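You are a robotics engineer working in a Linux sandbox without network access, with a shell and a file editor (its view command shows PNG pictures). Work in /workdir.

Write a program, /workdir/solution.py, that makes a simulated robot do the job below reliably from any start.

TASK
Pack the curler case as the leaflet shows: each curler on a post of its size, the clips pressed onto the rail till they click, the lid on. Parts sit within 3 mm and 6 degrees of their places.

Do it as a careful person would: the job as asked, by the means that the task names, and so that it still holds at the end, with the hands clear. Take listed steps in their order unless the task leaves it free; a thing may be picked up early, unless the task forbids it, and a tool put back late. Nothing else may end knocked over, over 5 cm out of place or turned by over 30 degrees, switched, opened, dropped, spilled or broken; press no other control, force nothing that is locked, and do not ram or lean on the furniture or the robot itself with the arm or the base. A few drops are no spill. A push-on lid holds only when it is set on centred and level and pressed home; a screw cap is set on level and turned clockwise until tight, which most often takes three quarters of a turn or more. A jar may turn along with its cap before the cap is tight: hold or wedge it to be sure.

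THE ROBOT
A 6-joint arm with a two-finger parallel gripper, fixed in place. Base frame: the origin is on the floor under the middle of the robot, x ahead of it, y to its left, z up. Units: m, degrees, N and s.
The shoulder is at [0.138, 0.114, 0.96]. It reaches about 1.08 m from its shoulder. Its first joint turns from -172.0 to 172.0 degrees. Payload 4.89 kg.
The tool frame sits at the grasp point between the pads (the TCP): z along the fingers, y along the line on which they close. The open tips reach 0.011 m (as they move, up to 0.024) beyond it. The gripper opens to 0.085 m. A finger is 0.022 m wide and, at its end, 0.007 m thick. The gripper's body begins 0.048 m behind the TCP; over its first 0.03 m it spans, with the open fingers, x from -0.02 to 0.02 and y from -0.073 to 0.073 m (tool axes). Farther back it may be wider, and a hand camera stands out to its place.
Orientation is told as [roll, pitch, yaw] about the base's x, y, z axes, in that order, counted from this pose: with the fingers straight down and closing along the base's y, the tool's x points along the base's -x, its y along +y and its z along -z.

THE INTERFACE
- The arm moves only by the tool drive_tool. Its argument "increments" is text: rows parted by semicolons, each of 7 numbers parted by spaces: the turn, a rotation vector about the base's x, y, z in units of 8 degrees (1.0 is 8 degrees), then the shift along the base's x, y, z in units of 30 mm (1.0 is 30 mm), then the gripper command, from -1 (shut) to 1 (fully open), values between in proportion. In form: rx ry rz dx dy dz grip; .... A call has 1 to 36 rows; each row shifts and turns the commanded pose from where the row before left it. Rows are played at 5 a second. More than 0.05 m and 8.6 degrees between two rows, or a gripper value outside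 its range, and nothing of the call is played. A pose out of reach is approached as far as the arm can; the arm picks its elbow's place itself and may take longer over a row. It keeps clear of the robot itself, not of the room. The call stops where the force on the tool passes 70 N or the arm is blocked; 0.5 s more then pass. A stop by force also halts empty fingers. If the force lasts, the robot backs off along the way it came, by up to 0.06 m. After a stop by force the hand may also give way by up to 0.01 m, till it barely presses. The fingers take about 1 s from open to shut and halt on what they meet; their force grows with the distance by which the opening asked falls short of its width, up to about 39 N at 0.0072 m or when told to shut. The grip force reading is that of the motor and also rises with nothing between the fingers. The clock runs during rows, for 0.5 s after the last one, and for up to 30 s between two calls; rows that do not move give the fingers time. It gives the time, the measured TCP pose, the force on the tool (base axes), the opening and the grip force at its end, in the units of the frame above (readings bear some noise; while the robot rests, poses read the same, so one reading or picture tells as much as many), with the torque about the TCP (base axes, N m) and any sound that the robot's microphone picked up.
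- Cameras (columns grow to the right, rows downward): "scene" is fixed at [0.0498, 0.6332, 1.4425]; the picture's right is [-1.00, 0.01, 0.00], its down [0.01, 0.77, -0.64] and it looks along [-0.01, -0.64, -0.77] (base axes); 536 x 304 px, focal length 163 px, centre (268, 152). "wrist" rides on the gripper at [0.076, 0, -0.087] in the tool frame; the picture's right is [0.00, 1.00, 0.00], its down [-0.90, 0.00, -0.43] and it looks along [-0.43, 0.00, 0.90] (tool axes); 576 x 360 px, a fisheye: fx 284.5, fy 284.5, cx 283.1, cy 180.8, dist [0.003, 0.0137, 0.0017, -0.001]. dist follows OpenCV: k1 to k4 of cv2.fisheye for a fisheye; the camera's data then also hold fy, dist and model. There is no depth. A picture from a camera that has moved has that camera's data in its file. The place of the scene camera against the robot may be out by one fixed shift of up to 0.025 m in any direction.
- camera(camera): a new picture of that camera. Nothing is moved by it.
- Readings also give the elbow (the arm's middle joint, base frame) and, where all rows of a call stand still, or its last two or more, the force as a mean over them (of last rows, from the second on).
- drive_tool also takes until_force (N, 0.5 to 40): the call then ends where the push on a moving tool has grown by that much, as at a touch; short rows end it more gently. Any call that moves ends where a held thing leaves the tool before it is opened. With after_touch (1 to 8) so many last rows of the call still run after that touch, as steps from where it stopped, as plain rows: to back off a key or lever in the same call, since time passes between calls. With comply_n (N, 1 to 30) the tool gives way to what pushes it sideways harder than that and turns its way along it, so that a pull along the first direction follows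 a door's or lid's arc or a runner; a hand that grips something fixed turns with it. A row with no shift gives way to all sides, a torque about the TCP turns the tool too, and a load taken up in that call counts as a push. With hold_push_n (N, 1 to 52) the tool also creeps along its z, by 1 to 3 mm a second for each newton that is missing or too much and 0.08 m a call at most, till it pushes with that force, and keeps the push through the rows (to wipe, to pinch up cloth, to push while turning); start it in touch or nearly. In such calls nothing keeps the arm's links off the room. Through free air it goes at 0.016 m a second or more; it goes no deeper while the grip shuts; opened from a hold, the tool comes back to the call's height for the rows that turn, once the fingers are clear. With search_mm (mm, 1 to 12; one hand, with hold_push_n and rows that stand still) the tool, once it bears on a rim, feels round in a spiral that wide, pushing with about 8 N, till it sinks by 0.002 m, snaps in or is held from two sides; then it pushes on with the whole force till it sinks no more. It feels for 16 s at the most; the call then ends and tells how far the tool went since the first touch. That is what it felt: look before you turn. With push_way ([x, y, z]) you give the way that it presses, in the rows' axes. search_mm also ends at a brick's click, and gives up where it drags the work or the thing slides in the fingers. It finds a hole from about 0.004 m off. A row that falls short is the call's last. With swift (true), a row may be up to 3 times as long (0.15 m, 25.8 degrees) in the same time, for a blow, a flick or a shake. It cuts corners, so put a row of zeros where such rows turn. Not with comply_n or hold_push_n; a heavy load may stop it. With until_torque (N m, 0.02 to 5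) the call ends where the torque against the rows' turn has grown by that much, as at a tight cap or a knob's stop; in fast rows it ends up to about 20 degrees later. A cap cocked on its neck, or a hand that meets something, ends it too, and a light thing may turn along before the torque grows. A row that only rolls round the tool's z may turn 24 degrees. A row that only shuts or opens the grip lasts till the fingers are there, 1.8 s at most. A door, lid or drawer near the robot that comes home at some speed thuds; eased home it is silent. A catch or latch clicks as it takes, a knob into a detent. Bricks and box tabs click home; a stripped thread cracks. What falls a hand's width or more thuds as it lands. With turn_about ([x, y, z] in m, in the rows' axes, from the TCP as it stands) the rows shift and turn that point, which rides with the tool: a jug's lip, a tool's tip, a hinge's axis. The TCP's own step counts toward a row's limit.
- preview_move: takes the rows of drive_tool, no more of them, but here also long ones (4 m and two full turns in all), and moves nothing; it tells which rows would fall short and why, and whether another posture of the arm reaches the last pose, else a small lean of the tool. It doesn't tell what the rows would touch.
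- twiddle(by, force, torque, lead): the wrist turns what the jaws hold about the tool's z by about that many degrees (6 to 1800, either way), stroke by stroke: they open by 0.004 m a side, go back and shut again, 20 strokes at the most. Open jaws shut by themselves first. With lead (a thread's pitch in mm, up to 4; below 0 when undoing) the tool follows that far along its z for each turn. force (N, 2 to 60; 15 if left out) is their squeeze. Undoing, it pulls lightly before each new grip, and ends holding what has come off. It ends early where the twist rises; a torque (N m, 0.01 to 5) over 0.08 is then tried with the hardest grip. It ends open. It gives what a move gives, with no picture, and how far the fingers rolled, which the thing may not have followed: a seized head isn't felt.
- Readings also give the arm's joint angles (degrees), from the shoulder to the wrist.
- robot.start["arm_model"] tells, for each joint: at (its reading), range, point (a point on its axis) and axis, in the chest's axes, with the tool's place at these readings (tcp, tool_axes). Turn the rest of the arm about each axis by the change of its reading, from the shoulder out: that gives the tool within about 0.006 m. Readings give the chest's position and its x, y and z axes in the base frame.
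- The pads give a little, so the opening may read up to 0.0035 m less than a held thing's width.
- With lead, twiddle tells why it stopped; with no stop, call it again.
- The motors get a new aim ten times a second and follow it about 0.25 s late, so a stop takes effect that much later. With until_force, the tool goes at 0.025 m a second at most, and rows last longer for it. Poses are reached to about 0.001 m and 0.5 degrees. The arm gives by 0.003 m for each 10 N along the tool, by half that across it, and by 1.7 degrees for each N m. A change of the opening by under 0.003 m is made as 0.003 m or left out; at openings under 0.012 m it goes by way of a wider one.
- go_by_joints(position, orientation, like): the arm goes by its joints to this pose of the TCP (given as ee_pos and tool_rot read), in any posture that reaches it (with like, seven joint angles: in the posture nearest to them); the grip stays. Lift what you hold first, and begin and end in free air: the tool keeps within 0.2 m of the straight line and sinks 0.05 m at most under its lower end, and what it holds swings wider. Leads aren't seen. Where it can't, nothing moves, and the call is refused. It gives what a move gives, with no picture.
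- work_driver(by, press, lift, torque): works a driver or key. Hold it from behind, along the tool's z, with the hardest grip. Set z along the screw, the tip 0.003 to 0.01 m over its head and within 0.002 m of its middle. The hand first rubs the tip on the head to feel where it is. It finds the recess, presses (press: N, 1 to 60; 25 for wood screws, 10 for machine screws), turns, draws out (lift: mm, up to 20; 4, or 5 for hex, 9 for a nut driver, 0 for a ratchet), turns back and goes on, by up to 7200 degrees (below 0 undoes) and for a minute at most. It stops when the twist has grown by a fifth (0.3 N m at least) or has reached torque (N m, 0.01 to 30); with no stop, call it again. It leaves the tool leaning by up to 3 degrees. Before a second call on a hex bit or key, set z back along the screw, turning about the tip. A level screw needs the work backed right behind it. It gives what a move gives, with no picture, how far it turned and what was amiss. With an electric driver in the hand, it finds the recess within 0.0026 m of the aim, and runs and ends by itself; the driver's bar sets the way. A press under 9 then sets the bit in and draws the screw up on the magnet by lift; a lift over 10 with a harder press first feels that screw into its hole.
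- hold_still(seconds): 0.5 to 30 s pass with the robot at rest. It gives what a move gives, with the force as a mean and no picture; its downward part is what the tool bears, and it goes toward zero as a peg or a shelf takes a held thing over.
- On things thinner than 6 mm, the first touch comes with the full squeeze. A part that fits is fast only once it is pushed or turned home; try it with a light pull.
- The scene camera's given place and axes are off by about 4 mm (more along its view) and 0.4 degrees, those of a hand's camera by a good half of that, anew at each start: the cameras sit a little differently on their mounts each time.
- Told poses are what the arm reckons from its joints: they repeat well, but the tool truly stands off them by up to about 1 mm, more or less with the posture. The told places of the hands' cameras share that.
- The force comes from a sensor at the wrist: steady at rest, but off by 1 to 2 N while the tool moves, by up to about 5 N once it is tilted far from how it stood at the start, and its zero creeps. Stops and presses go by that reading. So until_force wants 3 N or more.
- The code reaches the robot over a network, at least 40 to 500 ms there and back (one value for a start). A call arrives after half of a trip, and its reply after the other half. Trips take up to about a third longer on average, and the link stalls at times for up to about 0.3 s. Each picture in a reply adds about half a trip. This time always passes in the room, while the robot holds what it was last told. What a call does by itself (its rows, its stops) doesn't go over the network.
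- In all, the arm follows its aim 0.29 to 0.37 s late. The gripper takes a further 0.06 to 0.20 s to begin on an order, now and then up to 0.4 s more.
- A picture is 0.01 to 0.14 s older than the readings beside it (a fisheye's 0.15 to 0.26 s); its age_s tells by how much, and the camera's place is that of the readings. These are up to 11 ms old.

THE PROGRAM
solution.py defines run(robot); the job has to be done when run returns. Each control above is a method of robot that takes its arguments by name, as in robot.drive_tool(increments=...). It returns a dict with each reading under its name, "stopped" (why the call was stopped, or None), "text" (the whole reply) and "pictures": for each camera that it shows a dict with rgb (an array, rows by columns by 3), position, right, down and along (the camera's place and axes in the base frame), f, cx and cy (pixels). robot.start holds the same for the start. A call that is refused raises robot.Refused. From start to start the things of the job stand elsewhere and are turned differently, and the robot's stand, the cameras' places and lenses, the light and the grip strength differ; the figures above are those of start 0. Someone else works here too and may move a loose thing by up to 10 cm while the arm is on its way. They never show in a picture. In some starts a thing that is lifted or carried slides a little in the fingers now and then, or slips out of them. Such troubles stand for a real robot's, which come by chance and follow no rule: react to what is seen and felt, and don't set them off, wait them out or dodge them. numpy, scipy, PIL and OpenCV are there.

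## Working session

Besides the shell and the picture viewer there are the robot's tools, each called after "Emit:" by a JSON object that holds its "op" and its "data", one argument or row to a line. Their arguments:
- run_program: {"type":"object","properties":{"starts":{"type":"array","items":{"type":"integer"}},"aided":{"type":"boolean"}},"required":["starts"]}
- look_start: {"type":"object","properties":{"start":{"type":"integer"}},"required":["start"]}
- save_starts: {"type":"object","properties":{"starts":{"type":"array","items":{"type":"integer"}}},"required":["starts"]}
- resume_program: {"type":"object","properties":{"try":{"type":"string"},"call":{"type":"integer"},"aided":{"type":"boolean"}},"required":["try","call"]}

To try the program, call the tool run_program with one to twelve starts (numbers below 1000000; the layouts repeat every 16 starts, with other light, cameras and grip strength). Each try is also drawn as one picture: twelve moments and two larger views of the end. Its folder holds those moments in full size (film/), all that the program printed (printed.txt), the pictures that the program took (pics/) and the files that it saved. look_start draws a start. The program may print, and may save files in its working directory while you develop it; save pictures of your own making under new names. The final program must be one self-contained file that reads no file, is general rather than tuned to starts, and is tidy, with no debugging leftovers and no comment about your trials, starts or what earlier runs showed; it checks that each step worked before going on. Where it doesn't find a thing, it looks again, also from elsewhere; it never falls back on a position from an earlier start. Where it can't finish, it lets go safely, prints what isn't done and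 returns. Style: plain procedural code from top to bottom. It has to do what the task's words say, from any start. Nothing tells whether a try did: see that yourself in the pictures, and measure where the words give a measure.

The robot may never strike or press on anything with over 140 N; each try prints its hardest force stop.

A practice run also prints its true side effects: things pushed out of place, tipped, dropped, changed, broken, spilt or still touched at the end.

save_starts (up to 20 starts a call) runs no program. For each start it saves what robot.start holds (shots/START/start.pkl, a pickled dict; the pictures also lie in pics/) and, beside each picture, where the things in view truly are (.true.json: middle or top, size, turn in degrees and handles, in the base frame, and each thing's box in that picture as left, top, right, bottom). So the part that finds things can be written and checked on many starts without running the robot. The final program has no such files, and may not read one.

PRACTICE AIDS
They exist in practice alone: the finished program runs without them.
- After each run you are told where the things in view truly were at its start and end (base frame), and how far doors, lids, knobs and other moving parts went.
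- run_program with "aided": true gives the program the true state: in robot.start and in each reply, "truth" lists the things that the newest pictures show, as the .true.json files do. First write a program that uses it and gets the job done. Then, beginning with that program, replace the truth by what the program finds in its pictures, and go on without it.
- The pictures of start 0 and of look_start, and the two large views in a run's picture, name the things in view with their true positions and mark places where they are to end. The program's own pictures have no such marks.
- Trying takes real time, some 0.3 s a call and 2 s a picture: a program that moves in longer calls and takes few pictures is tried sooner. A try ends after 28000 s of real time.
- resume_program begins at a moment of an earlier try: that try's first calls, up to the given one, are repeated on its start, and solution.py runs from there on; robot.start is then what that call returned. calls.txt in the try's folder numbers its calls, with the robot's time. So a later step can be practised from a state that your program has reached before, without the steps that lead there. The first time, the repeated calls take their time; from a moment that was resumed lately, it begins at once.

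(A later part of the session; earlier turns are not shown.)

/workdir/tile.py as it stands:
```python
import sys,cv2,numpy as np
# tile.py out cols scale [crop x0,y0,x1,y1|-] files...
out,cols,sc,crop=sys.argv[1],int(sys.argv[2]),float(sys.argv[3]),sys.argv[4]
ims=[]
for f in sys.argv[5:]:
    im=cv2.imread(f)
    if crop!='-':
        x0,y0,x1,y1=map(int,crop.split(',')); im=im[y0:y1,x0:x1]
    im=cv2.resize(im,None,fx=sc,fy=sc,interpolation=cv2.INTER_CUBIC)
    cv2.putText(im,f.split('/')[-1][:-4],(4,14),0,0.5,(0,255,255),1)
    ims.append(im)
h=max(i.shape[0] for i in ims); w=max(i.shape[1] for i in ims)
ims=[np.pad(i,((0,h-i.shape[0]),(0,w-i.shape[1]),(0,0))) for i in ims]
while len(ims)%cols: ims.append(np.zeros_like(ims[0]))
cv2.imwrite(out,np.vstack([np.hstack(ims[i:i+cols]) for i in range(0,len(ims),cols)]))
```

```bash
cd /workdir && cat > lay.py <<'E'
import json,glob,numpy as np,cv2,os
ims=[]
for L in range(16):
    im=np.full((420,400,3),255,np.uint8)
    f=lambda x,y:(int(270-y*250),int(320-x*250))
    cv2.circle(im,f(.06,0),230,(200,200,200)); cv2.circle(im,f(.06,0),20,(0,0,0),-1)
    s=L
    T=[]
    for p in glob.glob(f'shots/{s}/pics/*.true.json'): T+=json.load(open(p))['things']
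    for t in T:
        x,y,_=t['centre']; n=t['name']
        col={'large curler':(200,0,120),'medium curler':(180,100,255),'small curler':(160,180,0),'curler clip':(0,140,255)}.get(n,(0,0,0))
        if n.endswith('curler'): cv2.circle(im,f(x,y),int(t['size'][0]*125),col,-1)
        else:
            a=np.radians(t['yaw']); u=np.array([np.cos(a),np.sin(a)]); v=np.array([-u[1],u[0]])
            P=[np.array([x,y])+u*i*t['size'][0]/2+v*j*t['size'][1]/2 for i,j in((1,1),(1,-1),(-1,-1),(-1,1))]
            cv2.polylines(im,[np.array([f(*p) for p in P])],True,col,2 if 'clip' in n else 1)
            if n=='curler case': cv2.line(im,f(*P[1]),f(*P[2]),(0,0,255),2)
    cv2.putText(im,str(L),(5,20),0,.7,(0,0,0),2); ims.append(im)
cv2.imwrite('v/lay.png',np.vstack([np.hstack(ims[i:i+4]) for i in range(0,16,4)]))
E
python3 lay.py; ls runs/005_start3 runs/005_start3/film; python3 tile.py v/a.png 2 1.4 - runs/005_start3/x_*.png 2>/dev/null; ls runs/*/x_*
```

```text
runs/005_start3:
calls.txt
film
film.png
pics
pics.pkl
printed.txt
solution.py
x_above0.png
x_above1.png
x_above2.png
x_above3.png
x_clip_held.png
x_clip_pre.png
x_clip_standing.png
x_clip_standing45.png
x_clip_standing90.png
x_clip_stood.png
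x_clip_turned.png
x_clip_turned_s.png
x_clip_up.png
x_clip_up_s.png
x_hand0_34.png
x_hand0_85.png
x_hand90_34.png
x_held0.png
x_held1.png
x_held2.png
x_held3.png

runs/005_start3/film:
00_0s.png
01_7s.png
02_19s.png
03_33s.png
04_45s.png
05_58s.png
06_74s.png
07_87s.png
08_100s.png
09_112s.png
10_123s.png
11_131s.png
runs/003_start3/x_case0.png
runs/003_start3/x_case1.png
runs/003_start3/x_case2.png
runs/003_start3/x_case3.png
runs/003_start3/x_case4.png
runs/003_start3/x_clip-112.png
runs/003_start3/x_clip-22.png
runs/003_start3/x_clip-67.png
runs/003_start3/x_clip113.png
runs/003_start3/x_clip23.png
runs/003_start3/x_clip68.png
runs/003_start3/x_leaf0.png
runs/003_start3/x_leaf1.png
runs/003_start3/x_leaf2.png
runs/003_start3/x_leaf3.png
runs/003_start3/x_leaf4.png
runs/003_start3/x_over.png
runs/004_start3/x_cal0.png
runs/004_start3/x_cal1.png
runs/004_start3/x_cal2.png
runs/004_start3/x_cal3.png
runs/004_start3/x_cal4.png
runs/004_start3/x_cal5.png
runs/004_start3/x_cal6.png
runs/004_start3/x_cal7.png
runs/004_start3/x_cal8.png
runs/004_start3/x_cal9.png
runs/004_start3/x_case0.png
runs/004_start3/x_case1.png
runs/004_start3/x_case10.png
runs/004_start3/x_case2.png
runs/004_start3/x_case3.png
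runs/004_start3/x_case4.png
runs/004_start3/x_case5.png
runs/004_start3/x_case6.png
runs/004_start3/x_case7.png
runs/004_start3/x_case8.png
runs/004_start3/x_case9.png
runs/004_start3/x_fing-0.3.png
runs/004_start3/x_fing-0.6.png
runs/004_start3/x_fing-1.png
runs/004_start3/x_fing0.png
runs/004_start3/x_fing1.png
runs/004_start3/x_lid0.png
runs/004_start3/x_lid1.png
runs/004_start3/x_lid2.png
runs/004_start3/x_lid3.png
runs/004_start3/x_lid4.png
runs/004_start3/x_lid5.png
runs/004_start3/x_lid6.png
runs/004_start3/x_lid7.png
runs/004_start3/x_lid8.png
runs/004_start3/x_settle0.png
runs/004_start3/x_settle1.png
runs/004_start3/x_settle2.png
runs/004_start3/x_settle3.png
runs/005_start3/x_above0.png
runs/005_start3/x_above1.png
runs/005_start3/x_above2.png
runs/005_start3/x_above3.png
runs/005_start3/x_clip_held.png
runs/005_start3/x_clip_pre.png
runs/005_start3/x_clip_standing.png
runs/005_start3/x_clip_standing45.png
runs/005_start3/x_clip_standing90.png
runs/005_start3/x_clip_stood.png
runs/005_start3/x_clip_turned.png
runs/005_start3/x_clip_turned_s.png
runs/005_start3/x_clip_up.png
runs/005_start3/x_clip_up_s.png
runs/005_start3/x_hand0_34.png
runs/005_start3/x_hand0_85.png
runs/005_start3/x_hand90_34.png
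runs/005_start3/x_held0.png
runs/005_start3/x_held1.png
runs/005_start3/x_held2.png
runs/005_start3/x_held3.png
runs/006_start3/x_above.png
runs/006_start3/x_after.png
runs/006_start3/x_drag.png
runs/006_start3/x_held.png
runs/006_start3/x_pressed.png
runs/007_start3/x_above.png
runs/007_start3/x_after.png
runs/007_start3/x_handle.png
runs/007_start3/x_handle2.png
runs/007_start3/x_held.png
runs/007_start3/x_lid0.png
runs/007_start3/x_lid1.png
runs/007_start3/x_lid2.png
runs/007_start3/x_lid3.png
runs/007_start3/x_lifted.png
runs/007_start3/x_lifted_s.png
runs/007_start3/x_pressed.png
```

View /workdir/v/lay.png

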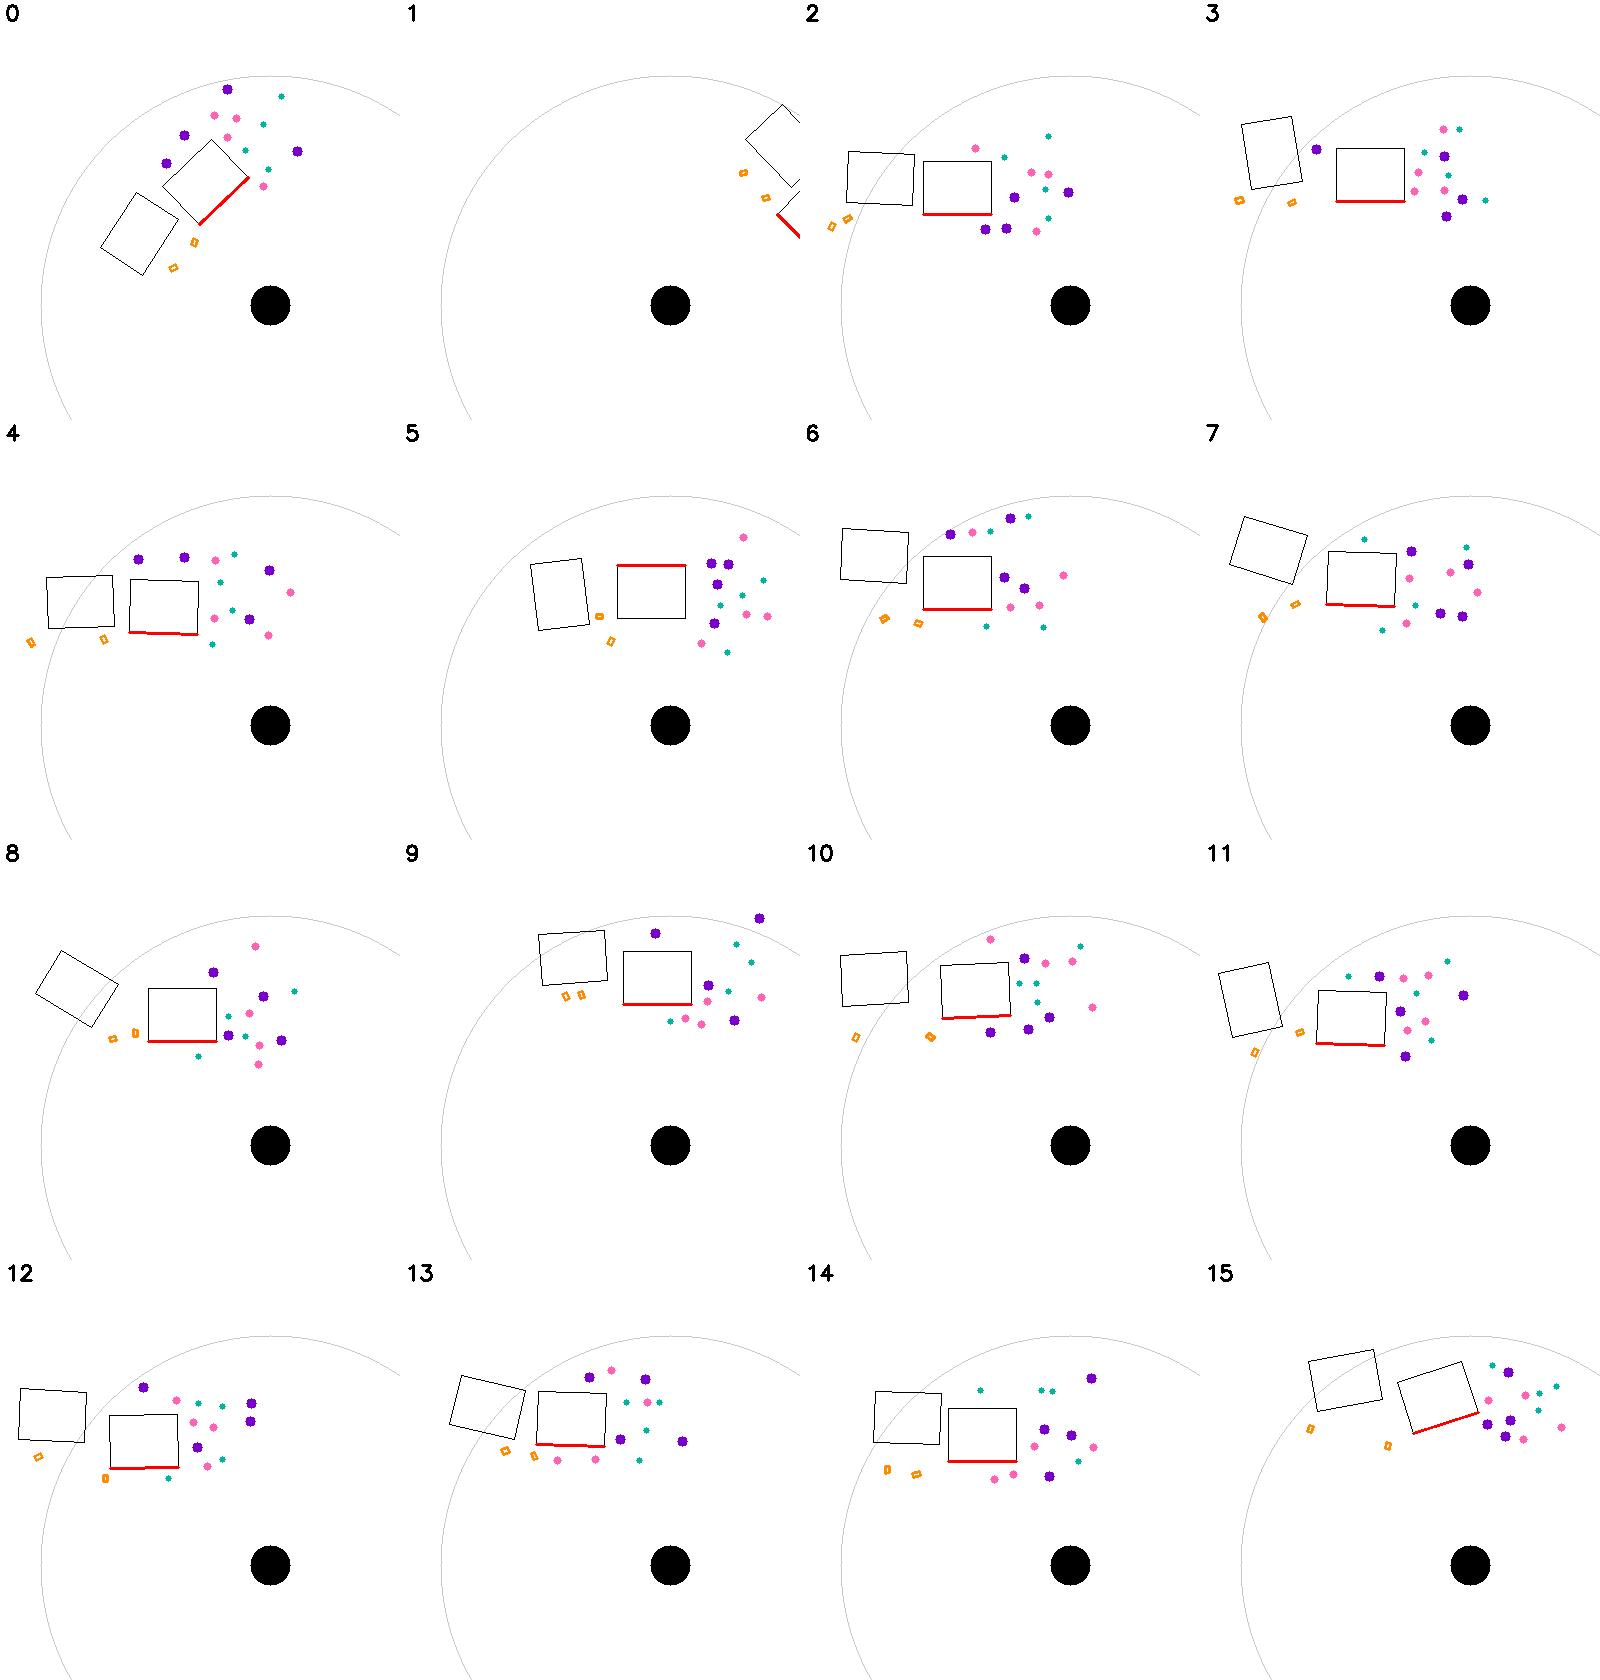

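```bash
cd /workdir && R=runs/005_start3; python3 tile.py v/a.png 3 1.0 - $R/x_above0.png $R/x_held0.png $R/x_held3.png $R/x_clip_pre.png $R/x_clip_held.png $R/x_clip_stood.png $R/x_clip_standing.png runs/007_start3/x_held.png runs/007_start3/x_above.png runs/007_start3/x_after.png runs/007_start3/x_lid0.png runs/003_start3/x_over.png; python3 tile.py v/b.png 3 3 188,110,388,260 runs/003_start3/x_clip*.png $R/x_clip_standing*.png
```

```text
(no output)
```

View /workdir/v/a.png

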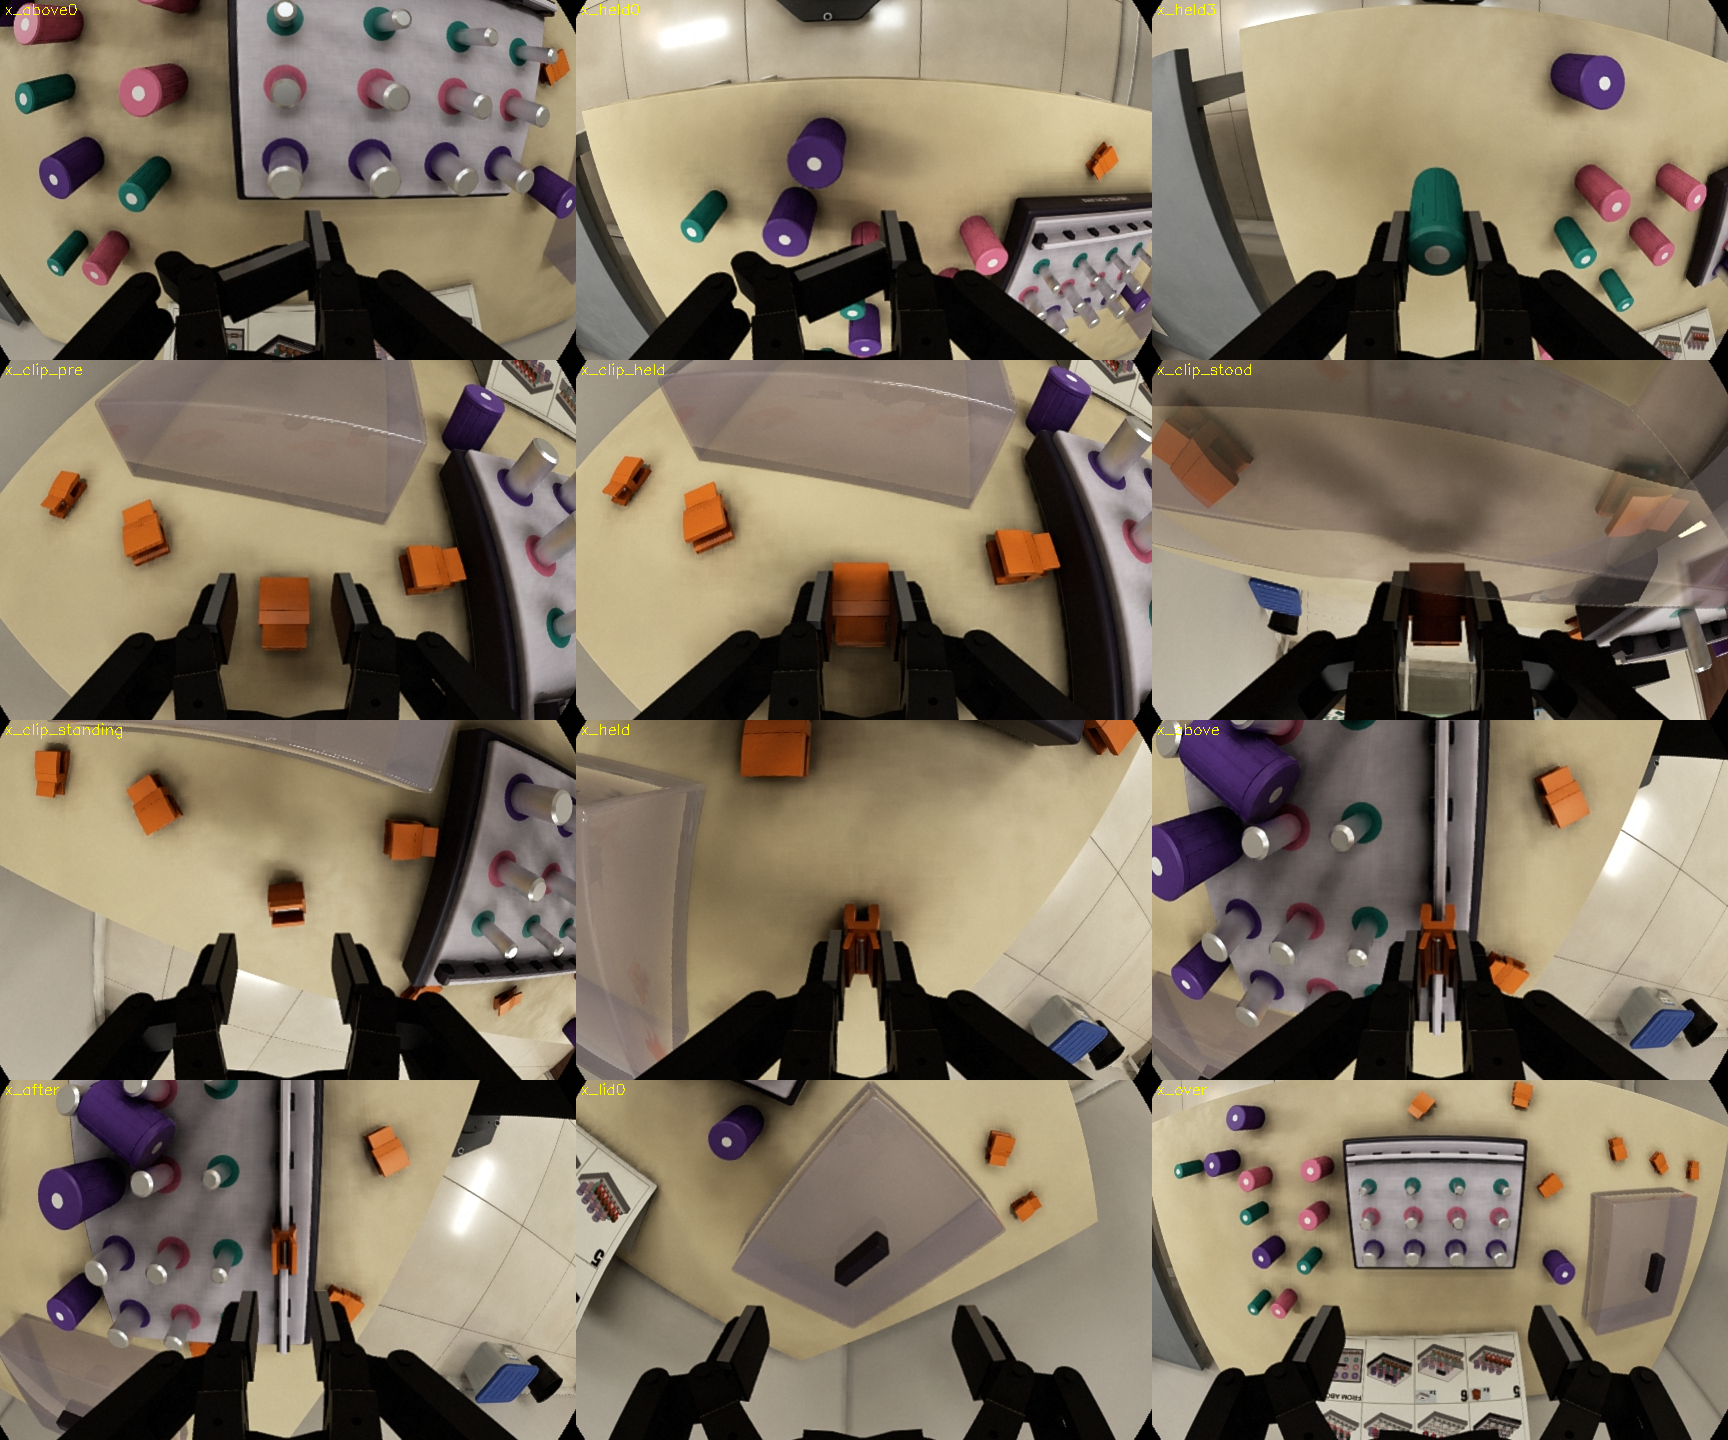

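View /workdir/v/b.png

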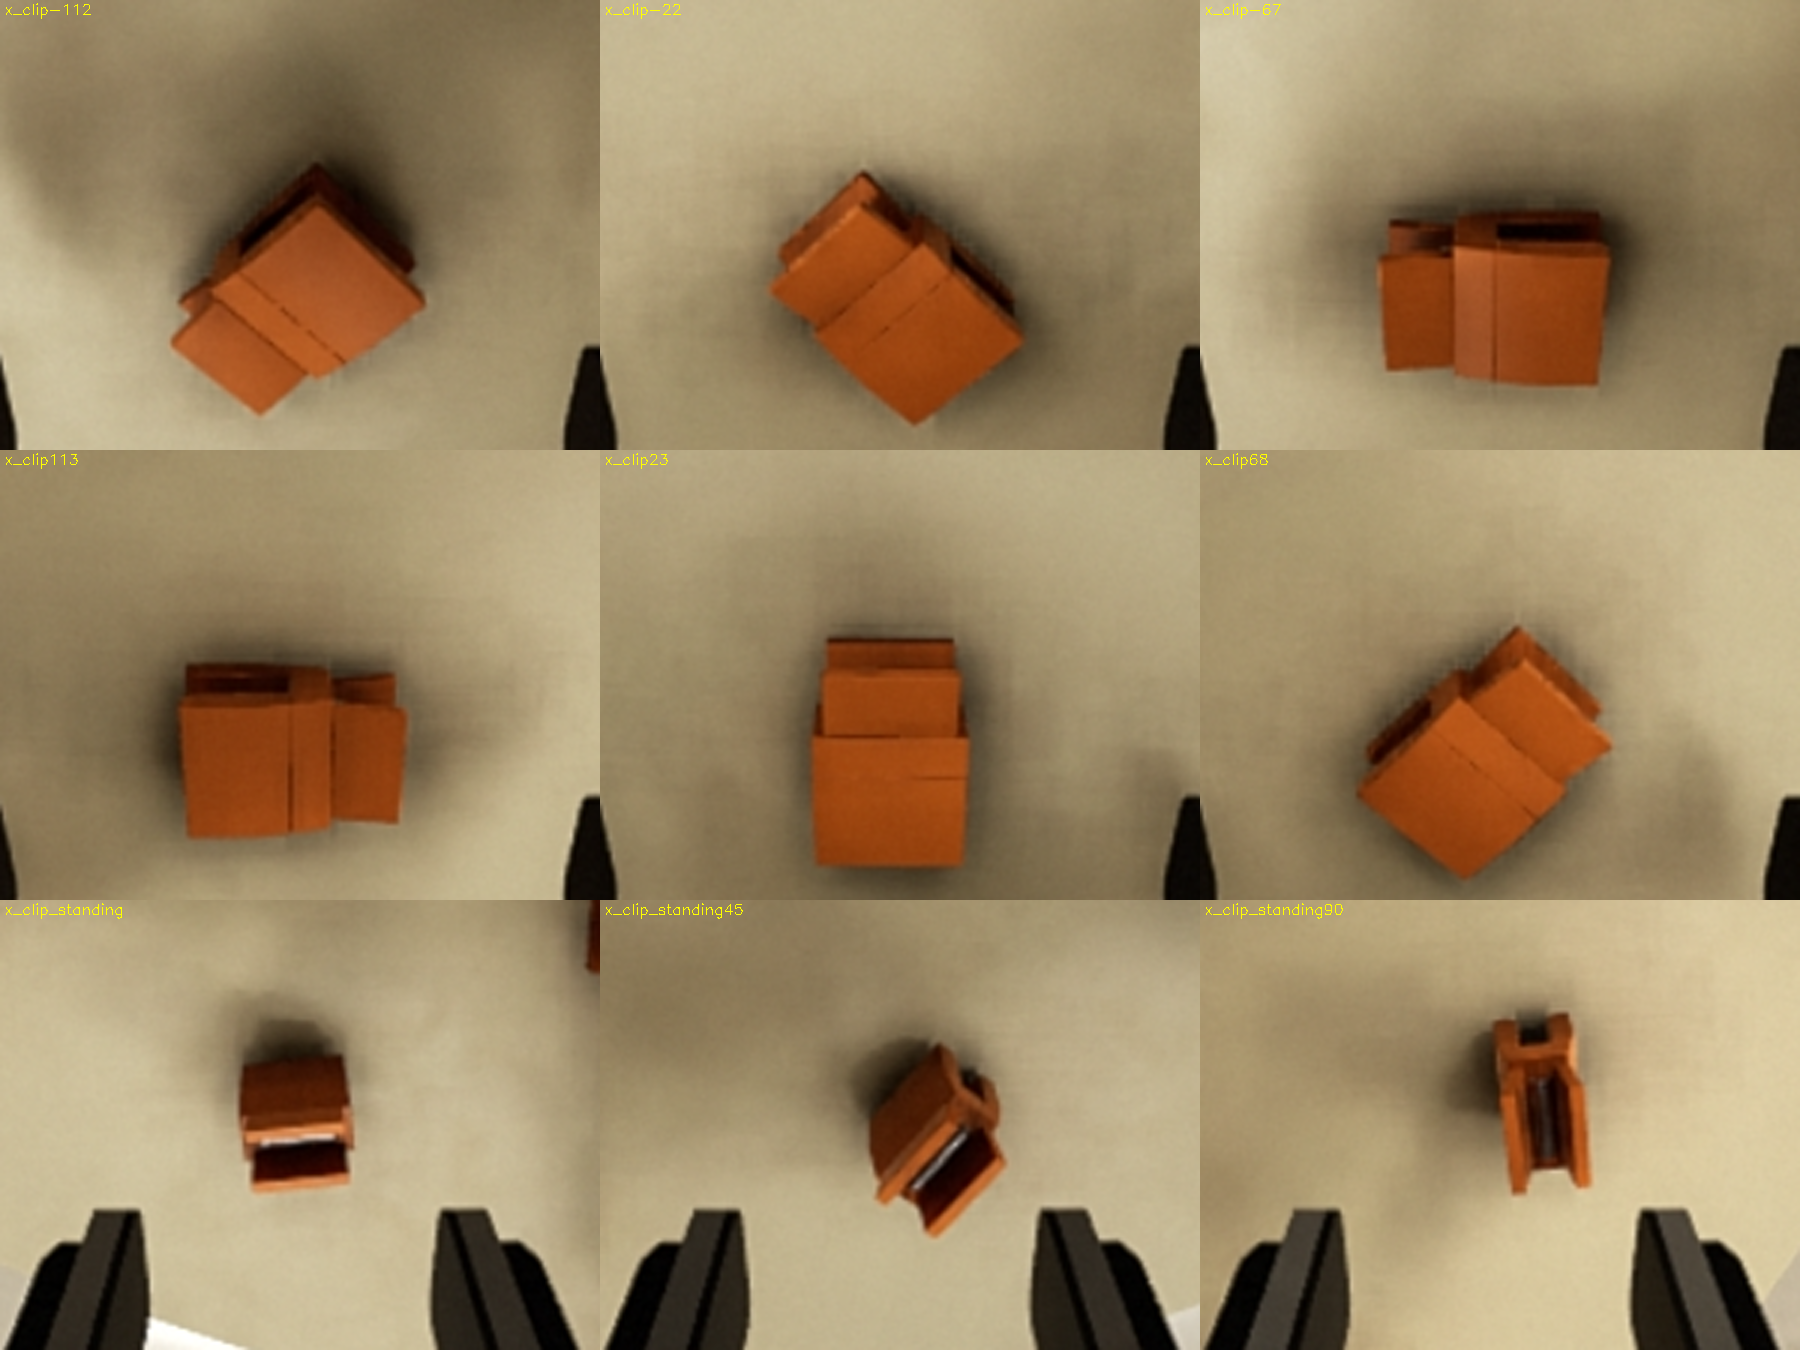

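```bash
cd /workdir && ls runs/005_start3/pics | head; cat runs/005_start3/pics/$(ls runs/005_start3/pics | grep json | head -1); head -12 runs/005_start3/calls.txt | cut -c1-200; df -h . | tail -1; cat runs/007_start3/printed.txt | cut -c1-220 | head -40; python3 -c "
import pickle,numpy as np
for s in range(32):
    d=pickle.load(open(f'shots/{s}/start.pkl','rb')); print(s,d['ee_pos'],d['tool_rot'],d['chest position'],np.round(d['pictures']['scene']['position'],2),d['joint angles'][0],d['joint angles'][6])
"
```

```text
000_scene.json
000_scene.png
000_wrist.json
000_wrist.png
005_scene.json
005_scene.png
007_scene.json
007_scene.png
009_scene.json
009_scene.png
{"position": [0.2375, 0.4971, 1.2834], "right": [-0.1632, -0.9866, 0.0], "down": [-0.7242, 0.1198, -0.6791], "along": [0.67, -0.1108, -0.7341], "f": 186.9, "cx": 268.0, "cy": 152.0, "age_s": 0.094}1 2.1 s drive_tool
2 4.3 s drive_tool
3 6.9 s drive_tool
4 7.0 s camera
5 9.2 s drive_tool
6 9.3 s camera
7 13.8 s drive_tool
8 13.9 s camera
9 17.1 s drive_tool
10 19.2 s drive_tool
11 21.5 s drive_tool
12 27.4 s drive_tool
/dev/vda        252G  1.6G   80G   2% /
   truth [{'name': 'curler clip', 'centre': [0.449, 0.702, 0.758], 'size': [0.026, 0.017, 0.037], 'yaw': -60.0, 'tilt': 0, 'foot_top_z': [0.74, 0.777]}]
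clip held [0.4499, 0.7027, 0.7842] [0.0, -0.1, 120.1] F [0.3, -0.6, -0.2] T [0.06, 0.08, 0.0] gap 0.0156 29.4 []
   truth [{'name': 'curler case', 'centre': [0.567, 0.478, 0.781], 'size': [0.272, 0.212, 0.082], 'yaw': -71.0, 'tilt': 0, 'foot_top_z': [0.74, 0.822]}]
above [0.4881, 0.4716, 0.8501] [0.3, 0.1, 109.1] F [0.3, -0.3, -0.3] T [0.04, 0.06, 0.03] gap 0.0156 29.9 []
dz 0.020 [0.4882, 0.4718, 0.8466] [0.3, 0.1, 109.1] F [-0.1, -0.2, 0.0] T [0.02, 0.0, 0.01] gap 0.0156 29.6 []
dz 0.018 [0.4883, 0.4718, 0.8443] [0.3, 0.1, 109.1] F [0.1, -0.5, -0.2] T [0.07, 0.05, 0.02] gap 0.0156 29.6 []
dz 0.016 [0.4883, 0.4717, 0.8421] [0.3, 0.1, 109.1] F [0.7, -0.4, 0.1] T [0.04, 0.13, 0.0] gap 0.0156 29.8 []
dz 0.014 [0.4877, 0.4717, 0.8406] [0.4, 0.1, 109.1] F [-1.0, -0.8, 1.7] T [0.01, 0.11, -0.01] gap 0.0156 29.8 []
dz 0.012 [0.4876, 0.4713, 0.8384] [0.3, 0.1, 109.1] F [-0.1, -0.9, -0.1] T [0.07, 0.13, -0.01] gap 0.0156 30.1 []
dz 0.010 [0.4875, 0.4716, 0.8367] [0.3, 0.1, 109.1] F [-0.1, -0.7, 0.2] T [0.08, 0.07, 0.01] gap 0.0156 29.2 []
dz 0.008 [0.4874, 0.4715, 0.8344] [0.3, 0.1, 109.1] F [-0.2, -0.4, -0.2] T [0.01, 0.05, -0.01] gap 0.0156 29.9 []
dz 0.006 [0.4875, 0.4716, 0.8323] [0.3, 0.1, 109.1] F [0.1, -0.7, 0.0] T [0.05, 0.06, 0.0] gap 0.0156 29.6 []
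dz 0.004 [0.4872, 0.4714, 0.8302] [0.3, 0.1, 109.1] F [0.1, -0.3, 0.0] T [0.04, 0.06, 0.02] gap 0.0156 29.8 []
dz 0.002 [0.4873, 0.4717, 0.8283] [0.3, 0.0, 109.1] F [-0.4, 0.5, -0.2] T [0.07, 0.03, 0.01] gap 0.0156 29.7 []
dz 0.000 [0.4871, 0.4716, 0.8277] [0.0, 0.2, 109.0] F [-1.4, -0.2, 2.7] T [0.06, 0.07, 0.0] gap 0.0156 30.1 []
dz -0.002 [0.4872, 0.4716, 0.8276] [0.1, 0.1, 109.0] F [-4.2, -0.7, 7.1] T [0.04, 0.15, -0.06] gap 0.0156 30.0 []
dz -0.004 [0.4872, 0.4716, 0.8274] [0.1, 0.1, 108.9] F [-5.3, -1.8, 11.5] T [0.07, 0.17, -0.06] gap 0.0156 30.1 []
dz -0.006 [0.4873, 0.4718, 0.8262] [-0.2, 0.1, 109.0] F [-6.1, -1.7, 13.9] T [0.07, 0.09, -0.05] gap 0.0156 29.7 ['heard: snap']
dz -0.008 [0.4872, 0.4718, 0.8262] [-0.2, 0.1, 109.0] F [-4.9, -3.4, 18.4] T [0.03, 0.09, -0.04] gap 0.0156 29.6 []
dz -0.010 [0.4873, 0.4718, 0.8262] [-0.2, 0.1, 109.0] F [-8.3, -3.8, 23.2] T [-0.01, 0.14, -0.05] gap 0.0156 29.2 []
time_s: 163.0
ee_pos: [0.4873, 0.4718, 0.8262]
tool_rot: [-0.2, 0.1, 109.0]
ft_force: [-8.3, -3.8, 23.2]
mean force: [-8.34, -4.02, 23.09]
torque: [-0.01, 0.14, -0.05]
finger_gap: 0.0156
finger_force: 29.2
joint angles: [35.7, 31.8, 0.0, 98.6, 130.4, 90.1, -73.2]
elbow: [0.2381, 0.1361, 1.321]
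joints allow a turn about the tool's z of: [240.0, -100.0]
chest position: [-0.0004, -0.0004, 0.96]
chest axes: [[1.0, 0.0, 0.0006], [0.0, 1.0, 0.0005], [-0.0006, -0.0005, 1.0]]
   truth [{'name': 'curler clip', 'centre': [0.487, 0.472, 0.801], 'size': [0.026, 0.017, 0.037], 'yaw': -71.0, 'tilt': 0, 'foot_top_z': [0.782, 0.819]}]
   truth [{'name': 'curler case', 'centre': [0.568, 0.478, 0.781], 'size': [0.272, 0.212, 0.082], 'yaw': -71.0, 'tilt': 0, 'foot_top_z': [0.74, 0.822]}]
   truth [{'name': 'curler case lid', 'centre': [0.669, 0.794, 0.791], 'size': [0.264, 0.204, 0.102], 'yaw': 9.0, 'tilt': 0, 'foot_top_z': [0.74, 0.842]}]
view [0.5979, 0.7075, 0.9844] [0.0, -20.0, 50.1] F [-0.6, -1.8, -1.1] T [0.27, -0.11, 0.02] gap 0.0852 0.1 []
view [0.5753, 0.7787, 0.9346] [0.2, -30.5, 9.0] F [0.4, -2.0, -1.1] T [0.23, -0.01, 0.15] gap 0.0852 0.0 []
view [0.6859, 0.6987, 0.9352] [-0.2, -29.7, 99.2] F [-1.5, -1.3, -0.2] T [0.2, -0.18, -0.16] gap 0.0852 0.0 []
view [0.5744, 0.7789, 0.8868] [0.1, -50.2, 8.8] F [0.7, -2.3, -1.3] T [0.17, -0.1, 0.3] gap 0.0852 0.0 []
0 [0.5124, -0.1479, 1.0921] [0.0, 0.1, 0.1] [0.0001, -0.0001, 0.96] [0.05 0.63 1.44] -34.5 -34.6
1 [0.2439, -0.4781, 1.0548] [0.1, 0.0, 0.1] [-0.0001, 0.0001, 0.9599] [ 0.39 -0.64  1.44] -84.1 -84.2
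2 [0.3498, 0.3914, 1.0709] [-0.1, 0.1, 0.0] [-0.0, 0.0, 0.96] [ 0.22 -0.48  1.45] 37.5 37.5
3 [0.5597, -0.0262, 1.0476] [0.0, 0.0, 0.0] [0.0001, -0.0, 0.96] [0.24 0.5  1.28] -18.5 -18.5
4 [0.5266, -0.0847, 1.0381] [0.0, 0.0, 0.1] [0.0002, 0.0001, 0.9601] [0.23 0.5  1.28] -26.8 -26.8
5 [0.5423, 0.1414, 1.0191] [0.0, 0.0, 0.0] [-0.0, -0.0001, 0.96] [ 0.05 -0.48  1.29] 0.9 0.9
6 [0.1607, 0.4601, 1.0112] [0.0, 0.0, 0.0] [0.0001, -0.0002, 0.96] [ 0.41 -0.48  1.45] 61.2 61.2
7 [0.6, -0.0529, 1.0099] [0.0, 0.0, 0.0] [-0.0, -0.0, 0.9599] [0.06 0.64 1.44] -19.9 -19.9
8 [0.5553, -0.0895, 1.1007] [0.0, 0.0, 0.1] [0.0, -0.0, 0.9601] [0.41 0.49 1.44] -25.7 -25.7
9 [0.3568, 0.3507, 1.0629] [0.0, 0.0, 0.0] [-0.0002, 0.0, 0.9601] [ 0.42 -0.64  1.29] 32.8 32.8
10 [0.5036, -0.087, 1.0629] [0.0, 0.0, 0.1] [0.0001, 0.0002, 0.9602] [0.23 0.64 1.44] -28.4 -28.4
11 [0.2307, 0.4874, 1.0996] [0.0, 0.0, 0.1] [-0.0001, -0.0001, 0.9598] [0.4  0.64 1.44] 55.6 55.6
12 [0.4517, -0.046, 1.0465] [-0.1, 0.3, 0.1] [0.0001, -0.0001, 0.96] [0.07 0.5  1.44] -26.5 -26.5
13 [0.5857, 0.0141, 1.0265] [0.0, -0.1, 0.1] [0.0, -0.0001, 0.9602] [0.05 0.64 1.44] -13.3 -13.4
14 [0.4806, 0.3467, 1.0927] [0.0, 0.0, 0.0] [-0.0, 0.0001, 0.96] [ 0.41 -0.48  1.29] 25.3 25.2
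15 [0.4754, 0.4187, 1.084] [0.0, 0.0, 0.0] [-0.0, -0.0, 0.96] [ 0.24 -0.64  1.45] 32.1 32.1
16 [0.3324, 0.5111, 1.0595] [-0.1, 0.0, 0.2] [-0.0, 0.0002, 0.9601] [ 0.23 -0.63  1.29] 48.6 48.3
17 [0.0491, -0.4455, 1.0464] [-0.1, 0.0, 0.0] [0.0, -0.0001, 0.9601] [ 0.39 -0.5   1.44] -108.9 -108.9
18 [0.6305, 0.0783, 1.1007] [0.0, 0.0, 0.0] [-0.0, 0.0, 0.9601] [ 0.39 -0.63  1.45] -5.6 -5.6
19 [0.3592, 0.2872, 1.0422] [-0.1, -0.1, 0.4] [-0.0, 0.0001, 0.9598] [0.23 0.64 1.28] 25.0 24.7
20 [0.56, 0.1814, 1.0085] [0.0, 0.0, 0.0] [-0.0001, -0.0001, 0.9601] [0.06 0.64 1.28] 5.4 5.4
21 [0.423, 0.3647, 1.0464] [0.0, 0.0, 0.0] [-0.0001, -0.0001, 0.96] [ 0.06 -0.48  1.44] 30.0 30.0
22 [0.4404, 0.1907, 1.085] [0.0, -0.1, 0.0] [0.0002, -0.0, 0.96] [ 0.23 -0.63  1.29] 8.3 8.2
23 [0.2103, 0.5978, 1.0695] [0.0, 0.0, 0.0] [-0.0002, 0.0001, 0.96] [ 0.4  -0.62  1.3 ] 63.3 63.3
24 [0.4839, 0.1, 1.085] [0.0, 0.1, 0.0] [0.0003, 0.0, 0.96] [0.41 0.65 1.28] -4.7 -4.6
25 [0.3725, 0.3575, 1.0849] [0.0, 0.0, 0.0] [-0.0, 0.0, 0.9598] [0.41 0.64 1.44] 32.4 32.4
26 [0.5965, -0.2225, 1.0842] [0.0, -0.1, 0.0] [-0.0, -0.0001, 0.9599] [0.24 0.65 1.44] -35.9 -35.9
27 [0.5016, 0.2584, 1.055] [0.0, 0.0, 0.0] [-0.0001, -0.0, 0.9599] [ 0.24 -0.64  1.45] 15.1 15.1
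28 [0.2393, 0.4001, 1.0412] [0.0, 0.0, 0.1] [0.0002, -0.0001, 0.96] [ 0.21 -0.63  1.45] 48.1 48.0
29 [0.5235, 0.3275, 1.0814] [0.0, -0.1, 0.1] [-0.0001, 0.0, 0.9598] [ 0.24 -0.63  1.29] 21.6 21.5
30 [0.6017, -0.0629, 1.083] [-0.1, -0.1, 0.0] [0.0, -0.0001, 0.96] [0.41 0.5  1.44] -20.9 -20.9
31 [0.5295, 0.1837, 1.0725] [0.0, 0.0, 0.0] [0.0001, -0.0002, 0.96] [ 0.07 -0.49  1.29] 6.0 6.0
```

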